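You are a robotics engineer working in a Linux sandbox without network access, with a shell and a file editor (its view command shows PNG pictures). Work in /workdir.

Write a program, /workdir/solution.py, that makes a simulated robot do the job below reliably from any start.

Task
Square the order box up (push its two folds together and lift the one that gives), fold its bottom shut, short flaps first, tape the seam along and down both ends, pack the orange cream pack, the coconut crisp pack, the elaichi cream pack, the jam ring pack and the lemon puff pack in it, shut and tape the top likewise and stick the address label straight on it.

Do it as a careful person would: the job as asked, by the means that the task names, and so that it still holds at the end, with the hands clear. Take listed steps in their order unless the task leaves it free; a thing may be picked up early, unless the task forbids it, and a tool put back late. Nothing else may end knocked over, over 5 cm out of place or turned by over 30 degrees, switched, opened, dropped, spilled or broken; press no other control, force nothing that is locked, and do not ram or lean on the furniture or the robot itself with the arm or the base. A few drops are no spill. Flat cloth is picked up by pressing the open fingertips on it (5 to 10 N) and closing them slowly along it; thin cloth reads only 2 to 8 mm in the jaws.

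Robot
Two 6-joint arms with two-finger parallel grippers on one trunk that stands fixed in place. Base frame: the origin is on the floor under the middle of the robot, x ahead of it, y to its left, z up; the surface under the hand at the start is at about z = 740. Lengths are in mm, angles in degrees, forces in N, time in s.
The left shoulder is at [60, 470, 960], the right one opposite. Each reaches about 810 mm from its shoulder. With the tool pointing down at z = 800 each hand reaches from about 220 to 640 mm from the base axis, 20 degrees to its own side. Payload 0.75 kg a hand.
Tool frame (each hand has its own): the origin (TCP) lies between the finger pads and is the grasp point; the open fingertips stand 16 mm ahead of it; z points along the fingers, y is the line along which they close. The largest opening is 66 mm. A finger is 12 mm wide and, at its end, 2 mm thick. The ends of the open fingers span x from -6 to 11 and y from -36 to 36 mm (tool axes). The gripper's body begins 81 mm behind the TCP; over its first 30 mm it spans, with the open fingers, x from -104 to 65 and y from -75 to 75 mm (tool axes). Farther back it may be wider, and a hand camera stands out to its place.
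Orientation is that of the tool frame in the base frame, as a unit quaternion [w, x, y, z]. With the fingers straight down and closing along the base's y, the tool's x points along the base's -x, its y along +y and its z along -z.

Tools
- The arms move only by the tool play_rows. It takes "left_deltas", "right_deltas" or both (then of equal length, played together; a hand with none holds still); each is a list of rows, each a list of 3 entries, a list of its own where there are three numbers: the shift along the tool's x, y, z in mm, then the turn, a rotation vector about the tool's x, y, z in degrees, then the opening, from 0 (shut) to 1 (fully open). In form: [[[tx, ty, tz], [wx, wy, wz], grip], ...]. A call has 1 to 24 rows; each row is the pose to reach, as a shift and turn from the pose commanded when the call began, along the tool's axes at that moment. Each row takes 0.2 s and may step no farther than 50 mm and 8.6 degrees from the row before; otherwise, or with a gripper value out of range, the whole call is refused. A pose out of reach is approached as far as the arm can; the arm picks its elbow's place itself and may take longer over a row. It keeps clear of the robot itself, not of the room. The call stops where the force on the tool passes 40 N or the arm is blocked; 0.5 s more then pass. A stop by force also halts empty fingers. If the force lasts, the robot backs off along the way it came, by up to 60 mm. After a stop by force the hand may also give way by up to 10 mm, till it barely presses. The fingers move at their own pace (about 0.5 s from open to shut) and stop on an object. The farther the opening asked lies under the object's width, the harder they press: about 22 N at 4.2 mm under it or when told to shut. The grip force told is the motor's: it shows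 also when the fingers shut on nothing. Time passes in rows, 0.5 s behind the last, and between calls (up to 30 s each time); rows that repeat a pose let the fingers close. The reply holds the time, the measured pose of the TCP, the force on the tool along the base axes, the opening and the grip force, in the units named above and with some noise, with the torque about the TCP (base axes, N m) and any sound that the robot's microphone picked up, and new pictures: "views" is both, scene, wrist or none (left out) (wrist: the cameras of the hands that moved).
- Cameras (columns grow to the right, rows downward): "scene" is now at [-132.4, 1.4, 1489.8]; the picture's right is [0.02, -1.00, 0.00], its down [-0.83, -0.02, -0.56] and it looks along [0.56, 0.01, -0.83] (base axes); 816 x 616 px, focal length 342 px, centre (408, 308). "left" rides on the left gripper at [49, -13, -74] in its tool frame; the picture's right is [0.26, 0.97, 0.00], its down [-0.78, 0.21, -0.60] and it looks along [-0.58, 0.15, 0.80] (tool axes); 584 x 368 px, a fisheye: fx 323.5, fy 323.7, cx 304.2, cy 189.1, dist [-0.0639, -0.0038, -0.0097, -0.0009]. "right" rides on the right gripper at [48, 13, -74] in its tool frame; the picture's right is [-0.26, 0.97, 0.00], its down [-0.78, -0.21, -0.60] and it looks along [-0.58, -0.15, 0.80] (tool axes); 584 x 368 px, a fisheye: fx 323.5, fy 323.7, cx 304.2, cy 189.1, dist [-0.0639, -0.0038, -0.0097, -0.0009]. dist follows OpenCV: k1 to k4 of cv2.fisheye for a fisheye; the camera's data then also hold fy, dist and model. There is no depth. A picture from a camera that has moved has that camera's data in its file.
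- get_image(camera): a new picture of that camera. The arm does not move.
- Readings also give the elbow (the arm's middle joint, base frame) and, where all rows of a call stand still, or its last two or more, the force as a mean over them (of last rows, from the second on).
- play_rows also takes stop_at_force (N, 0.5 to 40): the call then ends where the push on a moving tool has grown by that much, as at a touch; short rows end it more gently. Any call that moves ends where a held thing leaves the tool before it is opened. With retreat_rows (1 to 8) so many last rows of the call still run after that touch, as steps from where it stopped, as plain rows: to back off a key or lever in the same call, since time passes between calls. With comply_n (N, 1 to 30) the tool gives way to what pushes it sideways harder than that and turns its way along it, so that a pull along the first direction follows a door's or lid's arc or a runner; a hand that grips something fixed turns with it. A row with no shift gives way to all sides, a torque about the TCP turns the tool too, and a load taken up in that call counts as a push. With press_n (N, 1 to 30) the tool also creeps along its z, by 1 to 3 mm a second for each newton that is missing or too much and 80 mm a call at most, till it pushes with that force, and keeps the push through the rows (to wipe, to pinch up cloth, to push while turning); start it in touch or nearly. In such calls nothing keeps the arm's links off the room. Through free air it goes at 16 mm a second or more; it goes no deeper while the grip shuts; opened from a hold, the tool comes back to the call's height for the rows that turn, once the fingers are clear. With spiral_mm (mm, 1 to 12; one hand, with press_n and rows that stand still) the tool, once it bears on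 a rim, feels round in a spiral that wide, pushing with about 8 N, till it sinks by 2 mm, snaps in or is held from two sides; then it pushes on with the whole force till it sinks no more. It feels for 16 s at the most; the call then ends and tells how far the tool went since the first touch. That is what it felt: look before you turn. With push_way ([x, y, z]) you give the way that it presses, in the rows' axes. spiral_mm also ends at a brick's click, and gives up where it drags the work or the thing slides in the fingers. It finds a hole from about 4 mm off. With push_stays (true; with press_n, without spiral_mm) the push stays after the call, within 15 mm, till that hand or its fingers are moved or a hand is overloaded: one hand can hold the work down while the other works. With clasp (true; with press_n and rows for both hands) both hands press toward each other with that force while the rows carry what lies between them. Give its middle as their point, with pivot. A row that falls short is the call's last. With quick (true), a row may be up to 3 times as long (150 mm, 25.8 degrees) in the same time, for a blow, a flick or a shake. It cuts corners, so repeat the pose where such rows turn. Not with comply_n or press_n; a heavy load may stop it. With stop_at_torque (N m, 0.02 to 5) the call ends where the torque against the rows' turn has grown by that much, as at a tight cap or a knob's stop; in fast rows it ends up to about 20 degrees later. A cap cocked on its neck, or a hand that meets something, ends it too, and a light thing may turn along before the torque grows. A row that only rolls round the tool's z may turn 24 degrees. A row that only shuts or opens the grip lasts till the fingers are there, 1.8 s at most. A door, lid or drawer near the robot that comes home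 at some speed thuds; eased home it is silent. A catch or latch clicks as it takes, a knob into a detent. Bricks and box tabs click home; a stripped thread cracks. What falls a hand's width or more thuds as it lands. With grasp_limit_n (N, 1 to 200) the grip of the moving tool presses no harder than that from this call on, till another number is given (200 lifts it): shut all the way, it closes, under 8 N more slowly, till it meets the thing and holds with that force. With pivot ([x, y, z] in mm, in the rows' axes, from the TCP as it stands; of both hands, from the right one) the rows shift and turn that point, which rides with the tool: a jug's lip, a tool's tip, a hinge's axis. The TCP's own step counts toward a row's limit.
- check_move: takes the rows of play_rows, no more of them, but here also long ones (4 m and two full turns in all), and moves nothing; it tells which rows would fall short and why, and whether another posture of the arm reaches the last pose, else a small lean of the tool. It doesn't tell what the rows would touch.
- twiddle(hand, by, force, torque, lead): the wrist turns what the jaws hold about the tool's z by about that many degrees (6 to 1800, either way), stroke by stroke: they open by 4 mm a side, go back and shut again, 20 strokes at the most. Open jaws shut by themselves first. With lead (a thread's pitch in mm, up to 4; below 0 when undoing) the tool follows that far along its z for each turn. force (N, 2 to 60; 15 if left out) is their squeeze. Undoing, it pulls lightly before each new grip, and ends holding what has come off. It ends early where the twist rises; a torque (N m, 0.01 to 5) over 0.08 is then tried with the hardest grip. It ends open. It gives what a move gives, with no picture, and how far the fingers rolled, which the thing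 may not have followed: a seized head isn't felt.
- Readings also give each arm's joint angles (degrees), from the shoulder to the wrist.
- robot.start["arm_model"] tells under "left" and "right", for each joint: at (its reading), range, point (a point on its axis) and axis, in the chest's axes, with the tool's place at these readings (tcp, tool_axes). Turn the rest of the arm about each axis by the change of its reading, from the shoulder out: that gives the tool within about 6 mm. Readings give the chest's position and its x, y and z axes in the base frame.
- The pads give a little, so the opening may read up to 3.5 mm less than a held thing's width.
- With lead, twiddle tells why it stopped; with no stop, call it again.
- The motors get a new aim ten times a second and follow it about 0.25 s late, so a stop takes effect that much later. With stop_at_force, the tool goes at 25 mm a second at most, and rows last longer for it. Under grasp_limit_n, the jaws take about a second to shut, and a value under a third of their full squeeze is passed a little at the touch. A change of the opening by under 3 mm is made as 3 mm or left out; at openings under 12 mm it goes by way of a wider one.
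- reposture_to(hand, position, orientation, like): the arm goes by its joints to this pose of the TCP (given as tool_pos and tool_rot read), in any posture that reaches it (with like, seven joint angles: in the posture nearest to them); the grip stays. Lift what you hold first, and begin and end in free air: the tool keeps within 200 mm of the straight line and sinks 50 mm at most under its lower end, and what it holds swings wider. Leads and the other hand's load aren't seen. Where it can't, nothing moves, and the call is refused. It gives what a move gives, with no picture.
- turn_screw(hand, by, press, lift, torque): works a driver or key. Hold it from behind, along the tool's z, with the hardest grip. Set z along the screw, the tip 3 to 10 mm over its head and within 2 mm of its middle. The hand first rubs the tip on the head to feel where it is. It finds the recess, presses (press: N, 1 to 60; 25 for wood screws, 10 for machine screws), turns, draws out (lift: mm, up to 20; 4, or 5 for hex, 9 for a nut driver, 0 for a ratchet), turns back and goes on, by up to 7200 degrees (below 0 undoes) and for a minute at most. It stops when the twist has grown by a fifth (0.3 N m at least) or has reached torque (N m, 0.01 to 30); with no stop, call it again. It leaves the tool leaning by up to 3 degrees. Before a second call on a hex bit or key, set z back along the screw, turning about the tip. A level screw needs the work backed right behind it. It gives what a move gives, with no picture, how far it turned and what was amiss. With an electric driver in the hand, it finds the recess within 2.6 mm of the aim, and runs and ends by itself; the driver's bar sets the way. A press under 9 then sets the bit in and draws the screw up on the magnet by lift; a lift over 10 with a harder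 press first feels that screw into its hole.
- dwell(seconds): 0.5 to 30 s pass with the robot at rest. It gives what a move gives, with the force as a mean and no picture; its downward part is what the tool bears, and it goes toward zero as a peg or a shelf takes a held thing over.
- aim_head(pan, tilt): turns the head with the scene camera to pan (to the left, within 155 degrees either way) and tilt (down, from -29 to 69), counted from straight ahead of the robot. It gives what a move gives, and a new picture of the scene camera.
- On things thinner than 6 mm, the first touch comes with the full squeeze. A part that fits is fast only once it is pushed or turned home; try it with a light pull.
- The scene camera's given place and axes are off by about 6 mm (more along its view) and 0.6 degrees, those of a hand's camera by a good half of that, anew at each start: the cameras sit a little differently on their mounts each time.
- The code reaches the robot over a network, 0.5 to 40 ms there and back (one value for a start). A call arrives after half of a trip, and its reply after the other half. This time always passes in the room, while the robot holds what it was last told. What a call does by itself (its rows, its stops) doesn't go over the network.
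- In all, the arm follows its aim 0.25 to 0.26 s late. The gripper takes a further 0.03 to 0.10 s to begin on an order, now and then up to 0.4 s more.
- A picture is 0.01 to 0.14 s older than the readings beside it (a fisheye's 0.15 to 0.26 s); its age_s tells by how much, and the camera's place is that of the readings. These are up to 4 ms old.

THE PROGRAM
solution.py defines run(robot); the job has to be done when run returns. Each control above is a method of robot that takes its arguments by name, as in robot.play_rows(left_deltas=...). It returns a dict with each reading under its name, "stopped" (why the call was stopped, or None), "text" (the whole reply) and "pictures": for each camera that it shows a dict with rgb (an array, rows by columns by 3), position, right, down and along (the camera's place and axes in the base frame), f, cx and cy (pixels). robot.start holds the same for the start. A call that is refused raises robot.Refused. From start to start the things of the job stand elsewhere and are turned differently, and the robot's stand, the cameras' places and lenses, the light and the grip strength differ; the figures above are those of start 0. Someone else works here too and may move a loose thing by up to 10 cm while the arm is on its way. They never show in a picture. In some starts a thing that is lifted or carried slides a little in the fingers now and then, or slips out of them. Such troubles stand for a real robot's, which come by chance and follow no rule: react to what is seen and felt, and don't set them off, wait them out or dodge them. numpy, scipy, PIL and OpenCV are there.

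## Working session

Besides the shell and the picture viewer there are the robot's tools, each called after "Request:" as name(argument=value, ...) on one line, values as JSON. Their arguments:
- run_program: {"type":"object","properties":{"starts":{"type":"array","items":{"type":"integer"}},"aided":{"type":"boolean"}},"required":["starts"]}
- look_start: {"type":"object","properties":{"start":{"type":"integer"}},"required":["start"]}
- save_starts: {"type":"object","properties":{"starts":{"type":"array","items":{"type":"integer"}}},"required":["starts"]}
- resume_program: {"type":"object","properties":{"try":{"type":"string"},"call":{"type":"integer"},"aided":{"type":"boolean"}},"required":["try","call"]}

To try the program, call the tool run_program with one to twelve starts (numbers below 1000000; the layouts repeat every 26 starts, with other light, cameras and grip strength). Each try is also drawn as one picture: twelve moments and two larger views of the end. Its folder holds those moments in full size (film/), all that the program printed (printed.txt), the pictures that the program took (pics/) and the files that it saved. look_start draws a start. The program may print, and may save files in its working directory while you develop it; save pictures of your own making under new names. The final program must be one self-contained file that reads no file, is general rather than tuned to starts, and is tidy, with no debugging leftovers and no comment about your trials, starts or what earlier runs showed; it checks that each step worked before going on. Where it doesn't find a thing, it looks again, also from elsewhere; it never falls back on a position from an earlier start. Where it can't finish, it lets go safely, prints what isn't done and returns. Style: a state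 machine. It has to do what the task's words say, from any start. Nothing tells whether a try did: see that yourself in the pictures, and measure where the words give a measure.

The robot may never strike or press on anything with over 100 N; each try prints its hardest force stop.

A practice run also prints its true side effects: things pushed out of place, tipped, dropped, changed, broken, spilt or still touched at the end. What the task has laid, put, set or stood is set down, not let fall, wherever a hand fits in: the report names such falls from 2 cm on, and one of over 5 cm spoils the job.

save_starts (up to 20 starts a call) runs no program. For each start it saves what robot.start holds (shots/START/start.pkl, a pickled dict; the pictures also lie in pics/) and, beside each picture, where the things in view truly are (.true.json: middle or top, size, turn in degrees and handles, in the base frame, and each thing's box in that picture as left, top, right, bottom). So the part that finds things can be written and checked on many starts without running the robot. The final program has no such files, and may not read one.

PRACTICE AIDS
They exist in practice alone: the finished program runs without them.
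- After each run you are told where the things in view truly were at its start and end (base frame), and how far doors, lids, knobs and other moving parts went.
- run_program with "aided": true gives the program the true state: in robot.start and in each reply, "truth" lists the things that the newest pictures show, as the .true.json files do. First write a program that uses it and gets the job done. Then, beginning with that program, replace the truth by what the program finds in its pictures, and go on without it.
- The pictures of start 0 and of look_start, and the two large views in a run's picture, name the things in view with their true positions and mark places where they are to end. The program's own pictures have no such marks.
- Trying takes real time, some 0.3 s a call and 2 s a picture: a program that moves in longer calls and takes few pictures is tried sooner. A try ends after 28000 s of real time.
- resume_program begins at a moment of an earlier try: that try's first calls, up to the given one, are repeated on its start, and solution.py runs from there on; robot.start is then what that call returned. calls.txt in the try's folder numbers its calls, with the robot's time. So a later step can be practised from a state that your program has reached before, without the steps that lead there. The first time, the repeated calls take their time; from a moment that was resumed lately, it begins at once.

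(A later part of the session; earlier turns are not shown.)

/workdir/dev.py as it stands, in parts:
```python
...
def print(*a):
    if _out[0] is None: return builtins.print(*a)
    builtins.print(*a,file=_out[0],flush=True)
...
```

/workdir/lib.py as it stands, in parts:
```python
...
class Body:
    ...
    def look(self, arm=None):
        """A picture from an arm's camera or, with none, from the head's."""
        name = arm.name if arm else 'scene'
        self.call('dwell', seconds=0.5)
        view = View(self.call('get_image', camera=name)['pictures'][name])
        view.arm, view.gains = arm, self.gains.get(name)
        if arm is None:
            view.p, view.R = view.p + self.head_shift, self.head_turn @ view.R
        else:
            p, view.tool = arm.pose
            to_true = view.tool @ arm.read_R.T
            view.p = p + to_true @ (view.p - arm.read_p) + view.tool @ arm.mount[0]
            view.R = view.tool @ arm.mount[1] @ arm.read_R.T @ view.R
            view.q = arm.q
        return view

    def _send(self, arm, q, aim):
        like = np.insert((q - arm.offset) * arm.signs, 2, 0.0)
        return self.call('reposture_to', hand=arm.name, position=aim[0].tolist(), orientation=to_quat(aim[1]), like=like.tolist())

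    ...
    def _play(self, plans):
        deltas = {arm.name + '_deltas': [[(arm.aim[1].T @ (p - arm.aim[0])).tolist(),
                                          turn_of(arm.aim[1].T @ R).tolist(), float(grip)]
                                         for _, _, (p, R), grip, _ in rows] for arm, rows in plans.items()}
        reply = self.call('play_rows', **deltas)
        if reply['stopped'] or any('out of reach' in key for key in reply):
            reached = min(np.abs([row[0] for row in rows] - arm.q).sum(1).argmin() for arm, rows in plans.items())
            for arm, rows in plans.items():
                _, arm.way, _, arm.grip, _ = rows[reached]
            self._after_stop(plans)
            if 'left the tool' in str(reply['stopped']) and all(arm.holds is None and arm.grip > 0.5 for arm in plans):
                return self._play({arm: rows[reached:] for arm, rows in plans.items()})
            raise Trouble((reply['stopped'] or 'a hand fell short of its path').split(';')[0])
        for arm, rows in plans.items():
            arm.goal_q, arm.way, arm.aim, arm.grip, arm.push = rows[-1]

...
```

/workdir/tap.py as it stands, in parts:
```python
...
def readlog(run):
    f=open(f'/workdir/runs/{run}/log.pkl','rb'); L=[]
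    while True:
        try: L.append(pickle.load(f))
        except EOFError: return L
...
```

View /workdir/tmp/m.png

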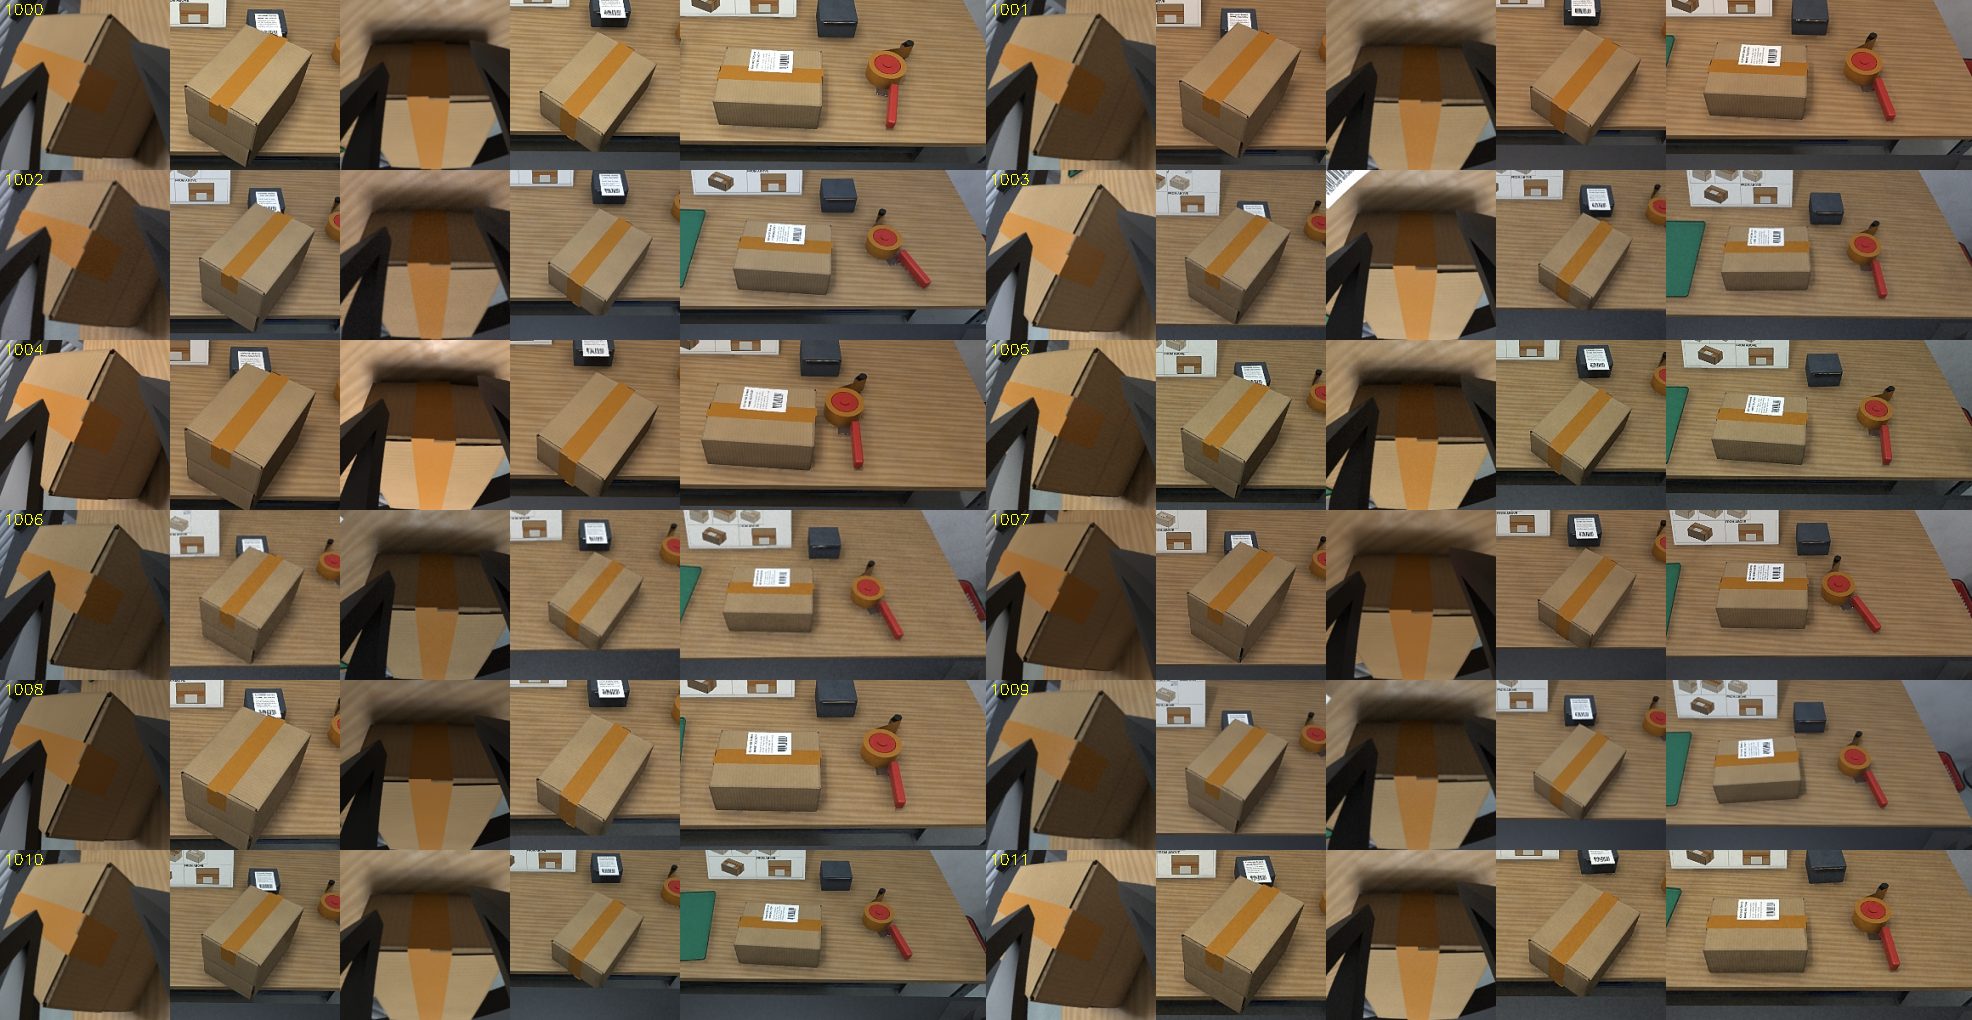

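```bash
cd /workdir && rm -rf src_107 && cp -r src src_107 && ls runs/107_start1010 && grep -n -i "stop" runs/107_start1010/calls.txt runs/107_start1011/calls.txt | head; grep -n "def park_gun" -A28 lib.py; grep -n "def return_gun" -A32 lib.py; grep -n "def turn_gun" -A22 lib.py; grep -n "def swing" -A28 lib.py
```

```text
calls.txt
film
film.png
pics
printed.txt
solution.py
1943:    def park_gun(self):
1944-        self.take_gun()
1945-        self.put_gun(GUN_PARK)
1946-        self.rest(self.right)
1947-        self.see_gun()
1948-        if np.linalg.norm(self.gun.p - GUN_PARK.p) > 60:
1949-            raise Trouble('the tape gun is still in the way')
1950-        return self.square_up
1951-
1952-    def see_shear(self):
1953-        box = self.see_box(*(replace(self.box, shear=shear) for shear in (2, 15, 27, 39, 51, 63, 76, 90)))
1954-        self.expect(self.edges.fit_shear(box))
1955-        return self.box
1956-
1957-    def open_box(self, box):
1958-        """Pushes the folds together, lifts the right one till the walls stand upright, and lets the box sink half way back."""
1959-        body, along = self.body, box.level_axes[0]
1960-        force = 21 + min(2 * self.attempt, 6)
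1961-        keys = [(2, force), (5, force), (10, force), (20, 15), (30, 10), (40, 6), (55, 4), (70, 4), (85, 4), (100, 3)]
1962-        keys = [key for key in keys if key[0] > box.shear - 12]
1963-        beside, touching = (on_folds(box, keys[0][0], 0, gap) for gap in (14, 0))
1964-        self.approach_both([raised(pose, Z * 60) for pose in beside], beside, *sweep(partial(on_folds, box), keys))
1965-        body.both([raised(pose, Z * 10) for pose in beside], step=15)
1966-        body.both(*[(left[:3] + (-2 * Z,), right) for left, right in (beside, touching)], step=5)
1967-        for before, (shear, force) in zip(keys[:1] + keys, keys):
1968-            body.both(*sweep(partial(on_folds, box), [before, (shear, force)]), step=12, wait=2 * (shear < 15))
1969-            if (self.left.lag - self.right.lag) @ along > 20 or self.right.felt @ along < force - 10:
1970-                break
1971-        body.call('dwell', seconds=8)
2406:    def return_gun(self):
2407-        self.take_gun()
2408-        self.put_gun(self.gun_home)
2409-        self.rest()
2410-        self.see_gun()
2411-        if np.linalg.norm(self.gun.p - self.gun_home.p) > 25 or abs(wrap(self.gun.yaw - self.gun_home.yaw)) > 12:
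2412-            raise Trouble('the tape gun is not back in its place')
2413-        self.done('put the tape gun back')
2414-        return None
2415-
2416-
2417-# Angle, force, and distance from the crease and from the flap, along the way of a folding hand.
2418-SHORT_FOLD = [(0, 0, 66, 15), (0, 0, 66, 0), (45, 3.5, 62, 0), (90, 4, 58, 0)]
2419-OVERBEND = [(115, 4.5, 58, 0), (145, 5, 58, 0)]
2420-SHORT_RETURN = [(115, 2), (90, 0), (70, 0), (45, 0, 80), (15, 0, 115)]
2421-# Angle and force for a long flap. One that is folded alone is pushed near the hand that pins the box, or the box would turn.
2422-LONG_FOLD = [(0, 0), (20, 4.5), (50, 5.5), (70, 6), (85, 7), (90, 7)]
2423-FOLD_BY_PIN = [(0, 0, -105), (20, 5.5, -105), (45, 8, -90), (55, 8.5, -80), (55, 3, -80), (55, 4, 0)]
2424-
2425-
2426-# The stretches of the tape. A key is where the roller is along and over the lid, the gun's slope, and its pushes.
2427-def up_first_end(force):
2428-    pressing = [(-124, height, -15, force) for height in (-31, -14, 10)]
2429-    return [(-172, 34, -15), (-172, 30, -15), (-172, -33, -15), (-146, -33, -15, 3), *pressing, (-152, 10, -15), (-152, 34, -10)]
2430-
2431-
2432-def onto_seam(force):
2433-    pressing = [(spot, 12, -10, 0, force) for spot in (-116, -88, -60)]
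2434-    return [(-116, 34, -10), (-116, 30, -10), (-116, 16, -10), *pressing, (-60, 12, -10), (-60, 36, -10)]
2435-
2436-
2437-def along_seam(force):
2438-    pressing = [(spot, 12, slope, 0, force) for spot, slope in ((-62, 24), (-10, 25), (35, 27), (90, 38), (137, 48))]
1881:    def turn_gun(self, hanging):
1882-        """Turns the gun roller down, or back level, without its weight twisting it sideways in the jaws."""
1883-        arm, self.gun_hangs = self.right, True
1884-        stations = [(vec(530, -450, 925), turn(Z * yaw) @ frame(-Z, Y)) for yaw in (GUN_PARK.yaw, self.box.yaw - 270)]
1885-        for p, R in (stations + [self.roller(-165, 50, -15)[:2]])[::1 if hanging else -1]:
1886-            carry(self.body, arm, arm.solve(p, R, vec(0, 0, 90, 0, 90, 0)))
1887-        self.gun_hangs = hanging
1888-
1889-    def roller(self, spot, height, slope, wall=0.0, down=0.0):
1890-        """The pose that puts the gun's roller over the seam, pushing on an end wall or downwards."""
1891-        (along, across), arm = self.box.level_axes, self.right
1892-        point = self.box.lid + along * spot + across * 0.6 * wall + Z * (height + 2)
1893-        for angle in slope + np.sign(20 - slope) * np.arange(0, 20, 2):
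1894-            ahead, aside = lean(along, angle), -along * cosd(angle) + Z * sind(angle)
1895-            R = np.column_stack([ahead, aside, np.cross(ahead, aside)]) @ gun_in_hand(*self.gun_seat)[1].T
1896-            pose = touch(point, R, arm.contact, 0, along * wall - Z * down)
1897-            if np.linalg.norm(pose[0] - HAND * R[:, 2] - arm.shoulder) < 590:
1898-                break
1899-        return pose
1900-
1901-    def roll_tape(self, *keys):
1902-        """Rolls the gun through these roller poses, keeping up a downward push; tells whether it got to the last."""
1903-        arm, sink = self.right, 0.0
354:    def swing(self, arm, q, splits=3):
355-        """Takes an arm through free air to these joint angles, in halves if the whole way is refused."""
356-        way = np.clip(arm.way + (q - arm.q) / 0.15, -1, 1)
357-        aim = arm.command(q, way, np.zeros(3))
358-        try:
359-            reply = self._send(arm, q, aim)
360-        except Trouble:
361-            if not splits:
362-                raise
363-            self.swing(arm, (arm.goal_q + q) / 2, splits - 1)
364-            return self.swing(arm, q, splits - 1)
365-        arm.goal_q, arm.way, arm.aim, arm.push = q, way, aim, np.zeros(3)
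366-        if reply['stopped']:
367-            self._after_stop([arm])
368-            raise Trouble(reply['stopped'].split(';')[0])
369-
370-    def glide(self, arm, q, legs):
371-        """Takes the point of contact along a straight line by the joints, which also gets past a straight wrist."""
372-        for stop in arm.line_to(q, legs):
373-            self.swing(arm, stop)
374-
375-    def move(self, routes, step=24.0, spin=6.0, wait=0):
376-        """Moves arms in step along their lists of (position, axes, grip, push); None keeps a value."""
377-        paths = {arm: [(*arm.goal, arm.grip, arm.push)] for arm in routes}
378-        for i in range(max(map(len, routes.values()))):
379-            legs, count = {}, 1
380-            for arm, route in routes.items():
381-                old = paths[arm][-1]
382-                new = tuple(route[min(i, len(route) - 1)]) + (None,) * 3
```

```bash
cd /workdir && tail -42 runs/107_start1010/calls.txt | tr '\n' ';' | cut -c1-1500; echo; ls runs/107_start1010/pics/*.png | tail -8 | xargs -n1 basename | tr '\n' ' '; echo; sed -n 45,135p runs/107_start1011/calls.txt | sed 's/reposture_to/R/; s/play_rows/P/; s/get_image/IMG/; s/ s / /' | tr '\n' ';' | cut -c1-2000; echo; ls runs/107_start1011/pics/*.png | sort -V | head -30 | xargs -n1 basename | tr '\n' ' '; cat runs/107_start1011/printed.txt
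```

```text
925 1425.0 s play_rows;926 1426.2 s reposture_to;927 1427.3 s reposture_to;928 1428.4 s dwell;929 1428.4 s get_image;930 1429.5 s play_rows;931 1431.0 s reposture_to;932 1432.4 s reposture_to;933 1433.3 s reposture_to;934 1434.3 s dwell;935 1434.3 s get_image;936 1435.3 s reposture_to;937 1436.1 s reposture_to;938 1436.9 s reposture_to;939 1437.6 s reposture_to;940 1438.3 s reposture_to;941 1439.2 s reposture_to;942 1439.9 s reposture_to;943 1441.7 s play_rows;944 1442.6 s reposture_to;945 1443.5 s reposture_to;946 1444.4 s reposture_to;947 1445.3 s reposture_to;948 1446.2 s reposture_to;949 1447.1 s reposture_to;950 1448.0 s reposture_to;951 1448.9 s reposture_to;952 1449.8 s reposture_to;953 1450.7 s reposture_to;954 1451.4 s reposture_to;955 1452.1 s reposture_to;956 1452.8 s reposture_to;957 1454.2 s play_rows;958 1455.0 s reposture_to;959 1455.8 s reposture_to;960 1456.7 s reposture_to;961 1457.4 s reposture_to;962 1458.7 s reposture_to;963 1460.0 s reposture_to;964 1461.3 s reposture_to;965 1462.3 s dwell;966 1462.3 s get_image;

906_scene.png 922_scene.png 927_scene.png 940_scene.png 946_right.png 962_scene.png 968_right.png 999_scene.png 
45 49.0 IMG;46 51.0 R;47 52.0 dwell;48 52.1 IMG;49 54.7 R;50 55.7 dwell;51 55.8 IMG;52 58.7 R;53 59.7 dwell;54 59.7 IMG;55 61.6 R;56 62.6 dwell;57 62.7 IMG;58 66.5 dwell;59 66.5 IMG;60 67.7 dwell;61 67.7 IMG;62 70.7 dwell;63 70.7 IMG;64 72.0 dwell;65 72.0 IMG;66 73.2 dwell;67 73.2 IMG;68 74.4 dwell;69 74.5 IMG;70 75.7 dwell;71 75.7 IMG;72 76.9 dwell;73 77.0 IMG;74 78.2 dwell;75 78.2 IMG;76 79.6 P;77 81.3 R;78 82.9 R;79 84.5 R;80 85.8 R;81 86.8 dwell;82 86.8 IMG;83 88.1 R;84 89.1 R;85 89.9 R;86 90.7 R;87 91.5 R;88 92.3 P;89 93.0 R;90 93.8 R;91 95.1 P;92 95.9 R;93 97.5 P;94 101.9 P;95 103.5 R;96 105.0 R;97 106.6 R;98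 108.1 R;99 109.1 dwell;100 109.2 IMG;101 110.5 P;102 112.2 R;103 113.8 R;104 115.5 R;105 116.8 R;106 117.8 dwell;107 117.9 IMG;108 119.2 R;109 120.3 R;110 121.0 R;111 121.8 R;112 122.6 R;113 123.5 R;114 124.4 R;115 126.1 P;116 127.4 R;117 128.7 R;118 129.7 R;119 130.7 R;120 131.7 R;121 132.7 R;122 133.7 R;123 134.7 R;124 135.6 R;125 136.4 R;126 137.2 R;127 138.0 R;128 138.7 R;129 139.5 R;130 140.8 P;131 141.7 R;132 142.6 R;133 143.4 R;134 144.9 R;135 146.3 R;

000_left.png 000_right.png 000_scene.png 001_scene.png 005_scene.png 008_left.png 012_left.png 015_left.png 019_left.png 023_left.png 026_left.png 030_left.png 033_left.png 038_right.png 042_right.png 045_right.png 049_right.png 052_right.png 056_right.png 059_right.png 063_right.png 066_scene.png 068_scene.png 070_scene.png 072_scene.png 074_scene.png 076_scene.png 078_scene.png 080_scene.png 082_scene.png park_gun: stopped in row 1 (right hand): the force on the tool passed its limit at 40 N (the readings are from after the stop)
Tape is missing: up first end
The box is packed, taped and labelled.
```

```bash
cd /workdir && python - <<'EOF'
import sys,glob; sys.path.insert(0,'.')
from tap import *
for d in sorted(glob.glob('runs/09[5-9]_*')+glob.glob('runs/10[0-6]_*')):
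    try: L=readlog(d.split('/')[1])
    except Exception: continue
    for i,e in enumerate(L):
        s=e['r'].get('stopped') or ''
        if 'force' in s:
            print(d[5:],e['n'],e['name'],s[:50])
            if e['name']=='play_rows' and 'row 1 (right' in s:
                for x in L[i-6:i+2]: print('     ',x['n'],x['name'],np.array(x['r']['right_tool_pos']),np.array(x['r']['right_wrist_force']),x['r']['right_opening'])
EOF
```

```text
097_start19 731 play_rows stopped in row 15 (right hand): the force on the t
099_start11 195 play_rows stopped in row 10 (left hand): the force on the to
101_start143 716 play_rows stopped in row 1 (right hand): the force on the toTraceback (most recent call last):
  File "<stdin>", line 11, in <module>
KeyError: 'right_tool_pos'
```

```bash
cd /workdir && awk '$1>=704 && $1<=722' runs/101_start143/calls.log | cut -c1-210; python - <<'EOF'
import sys,glob; sys.path.insert(0,'.')
from tap import *
L=readlog('101_start143')
for x in L:
    if 708<=x['n']<=718 and 'right_tool_pos' in x['r']: print('     ',x['n'],x['name'],np.array(x['r']['right_tool_pos']),np.array(x['r']['right_wrist_force']),x['r']['right_opening'])
EOF
```

```text
704 tape_seam:2149/take_gun:1649 look scene
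705 tape_seam:2149/take_gun:1657 R(257 -520 1101) lag(0 -1 3) push(2 1 -6) F(0 0 1) o49   [378.4 -127.2 yaw143.9 r0 s91 b(90 90 90 90) t(90 90 90 90)]
706 tape_seam:2149/take_gun:1659 swing R(432 -496 995) q(-13 -3 109 18 65 -40)  
707 tape_seam:2149/take_gun:1659 swing R(541 -506 849) q(-11 22 108 36 30 -65)  
708 tape_seam:2149/take_gun:1660/glide:373 swing R(541 -505 806) q(-11 28 109 45 25 -75)  
710 tape_seam:2149/take_gun:1661/confirm:1544 look right
711 tape_seam:2149/take_gun:1664/glide:373 swing R(539 -505 782) q(-11 31 109 50 23 -80)  
712 tape_seam:2149/take_gun:1664/glide:373 swing R(540 -505 764) q(-11 34 109 55 21 -86)  
713 tape_seam:2149/take_gun:1664/glide:373 swing R(541 -506 761) q(-11 34 109 55 21 -86)  
714 tape_seam:2149/take_gun:1664/glide:373 swing R(543 -506 760) q(-11 35 109 58 20 -89)  
715 tape_seam:2149/take_gun:1664/glide:373 swing R(542 -505 758) q(-11 35 109 58 20 -89)  
718 tape_seam:2149/take_gun:1669 R(541 -502 758) lag(0 0 0) push(-1 0 0) F(0 0 4) o22   [377.8 -127.3 yaw143.8 r0 s91 b(90 90 90 90) t(90 90 90 90)]
719 withdraw:1444 R(541 -500 758) lag(0 1 0) push(0 -1 0) F(-2 0 4) o36   [377.8 -127.3 yaw143.8 r0 s91 b(90 90 90 90) t(90 90 90 90)]
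720 withdraw:1447/lift_off:424 R(530 -507 1013) lag(0 0 1) push(0 0 -1) F(1 1 -2) o36   [377.9 -127.2 yaw143.8 r0 s91 b(90 90 90 90) t(90 90 90 90)]
721 withdraw:1450/rest:1454 swing R(399 -510 1064) q(-13 -11 103 11 77 -30)  
722 withdraw:1450/rest:1454 swing R(257 -519 1099) q(-14 -29 110 0 99 -14)  
      708 reposture_to [ 545.3 -515.5  808.3] [ 0.9 -0.9  1.1] 49.4
      709 dwell [ 544.9 -515.9  807.7] [-0.4 -0.4  0.7] 49.4
      711 reposture_to [ 543.6 -516.3  783.7] [ 0.2 -0.8  2.3] 49.4
      712 reposture_to [ 543.2 -516.9  765.3] [-2.2  0.2  1.5] 49.4
      713 reposture_to [ 544.6 -517.2  762.7] [-2.3 -1.1  1.8] 49.4
      714 reposture_to [ 546.1 -517.3  761.2] [-0.1  0.8  0.9] 49.4
      715 reposture_to [ 545.7 -517.   759.9] [ 1.5 -0.3  4.3] 49.3
      716 play_rows [ 544.6 -512.7  759.5] [-2.3  0.5  3.7] 21.7
      717 reposture_to [ 544.5 -513.3  759.9] [ 0.4 -0.5  2.9] 22.2
      718 reposture_to [ 544.4 -513.4  759.8] [ 0.  -0.2  4. ] 22.2
```

```bash
cd /workdir && sed -n 900,946p runs/107_start1010/calls.txt | sed 's/reposture_to/R/; s/play_rows/P/; s/get_image/IMG/; s/ s / /' | tr '\n' ';'; echo; cmp solution.py runs/107_start1010/solution.py && echo same; sed -n 1,40p solution.py
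```

```text
900 1397.2 P;901 1398.7 P;902 1400.1 R;903 1401.3 R;904 1402.6 R;905 1403.3 R;906 1404.3 dwell;907 1404.3 IMG;908 1405.7 P;909 1407.1 R;910 1408.5 R;911 1409.4 R;912 1410.4 dwell;913 1410.4 IMG;914 1411.4 R;915 1412.2 R;916 1412.9 R;917 1413.7 R;918 1414.4 R;919 1415.3 P;920 1416.0 R;921 1416.7 R;922 1418.2 P;923 1419.0 R;924 1420.5 P;925 1425.0 P;926 1426.2 R;927 1427.3 R;928 1428.4 dwell;929 1428.4 IMG;930 1429.5 P;931 1431.0 R;932 1432.4 R;933 1433.3 R;934 1434.3 dwell;935 1434.3 IMG;936 1435.3 R;937 1436.1 R;938 1436.9 R;939 1437.6 R;940 1438.3 R;941 1439.2 R;942 1439.9 R;943 1441.7 P;944 1442.6 R;945 1443.5 R;946 1444.4 R;
same
"""Squares an order box up, tapes its bottom, packs it, tapes its top and labels it.

The job is a state machine (class Job, at the end):

    survey -> park_gun -> square_up -> stand_bottom_up -> shut_flaps -> tape_seam -> check_tape -> stand_upright
    -> pack (five times) -> shut_flaps -> tape_seam -> check_tape -> take_label -> lay_label -> rub_label -> return_gun

A state that runs into trouble draws the hands back and begins again with a fresh look. Before it come the models
that it stands on: the arms, the cameras and their calibration, free paths, the things on the table and the hand poses.
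Lengths are in mm, angles in degrees and forces in N, all in the base frame unless tool axes are named.
"""
from collections import Counter
from contextlib import suppress
from copy import copy
from dataclasses import dataclass, replace
from functools import cached_property, partial

import cv2
import numpy as np
from scipy.ndimage import map_coordinates
from scipy.spatial.distance import cdist
from scipy.spatial.transform import Rotation

X, Y, Z = np.eye(3)
TABLE = 740.0


class Trouble(Exception):
    """A step did not give the result that it should have."""


# ---------------------------------------------------------------- geometry

def vec(*values):
    return np.array(values, float)


def unit(v):
    return np.asarray(v, float) / np.linalg.norm(v)
```

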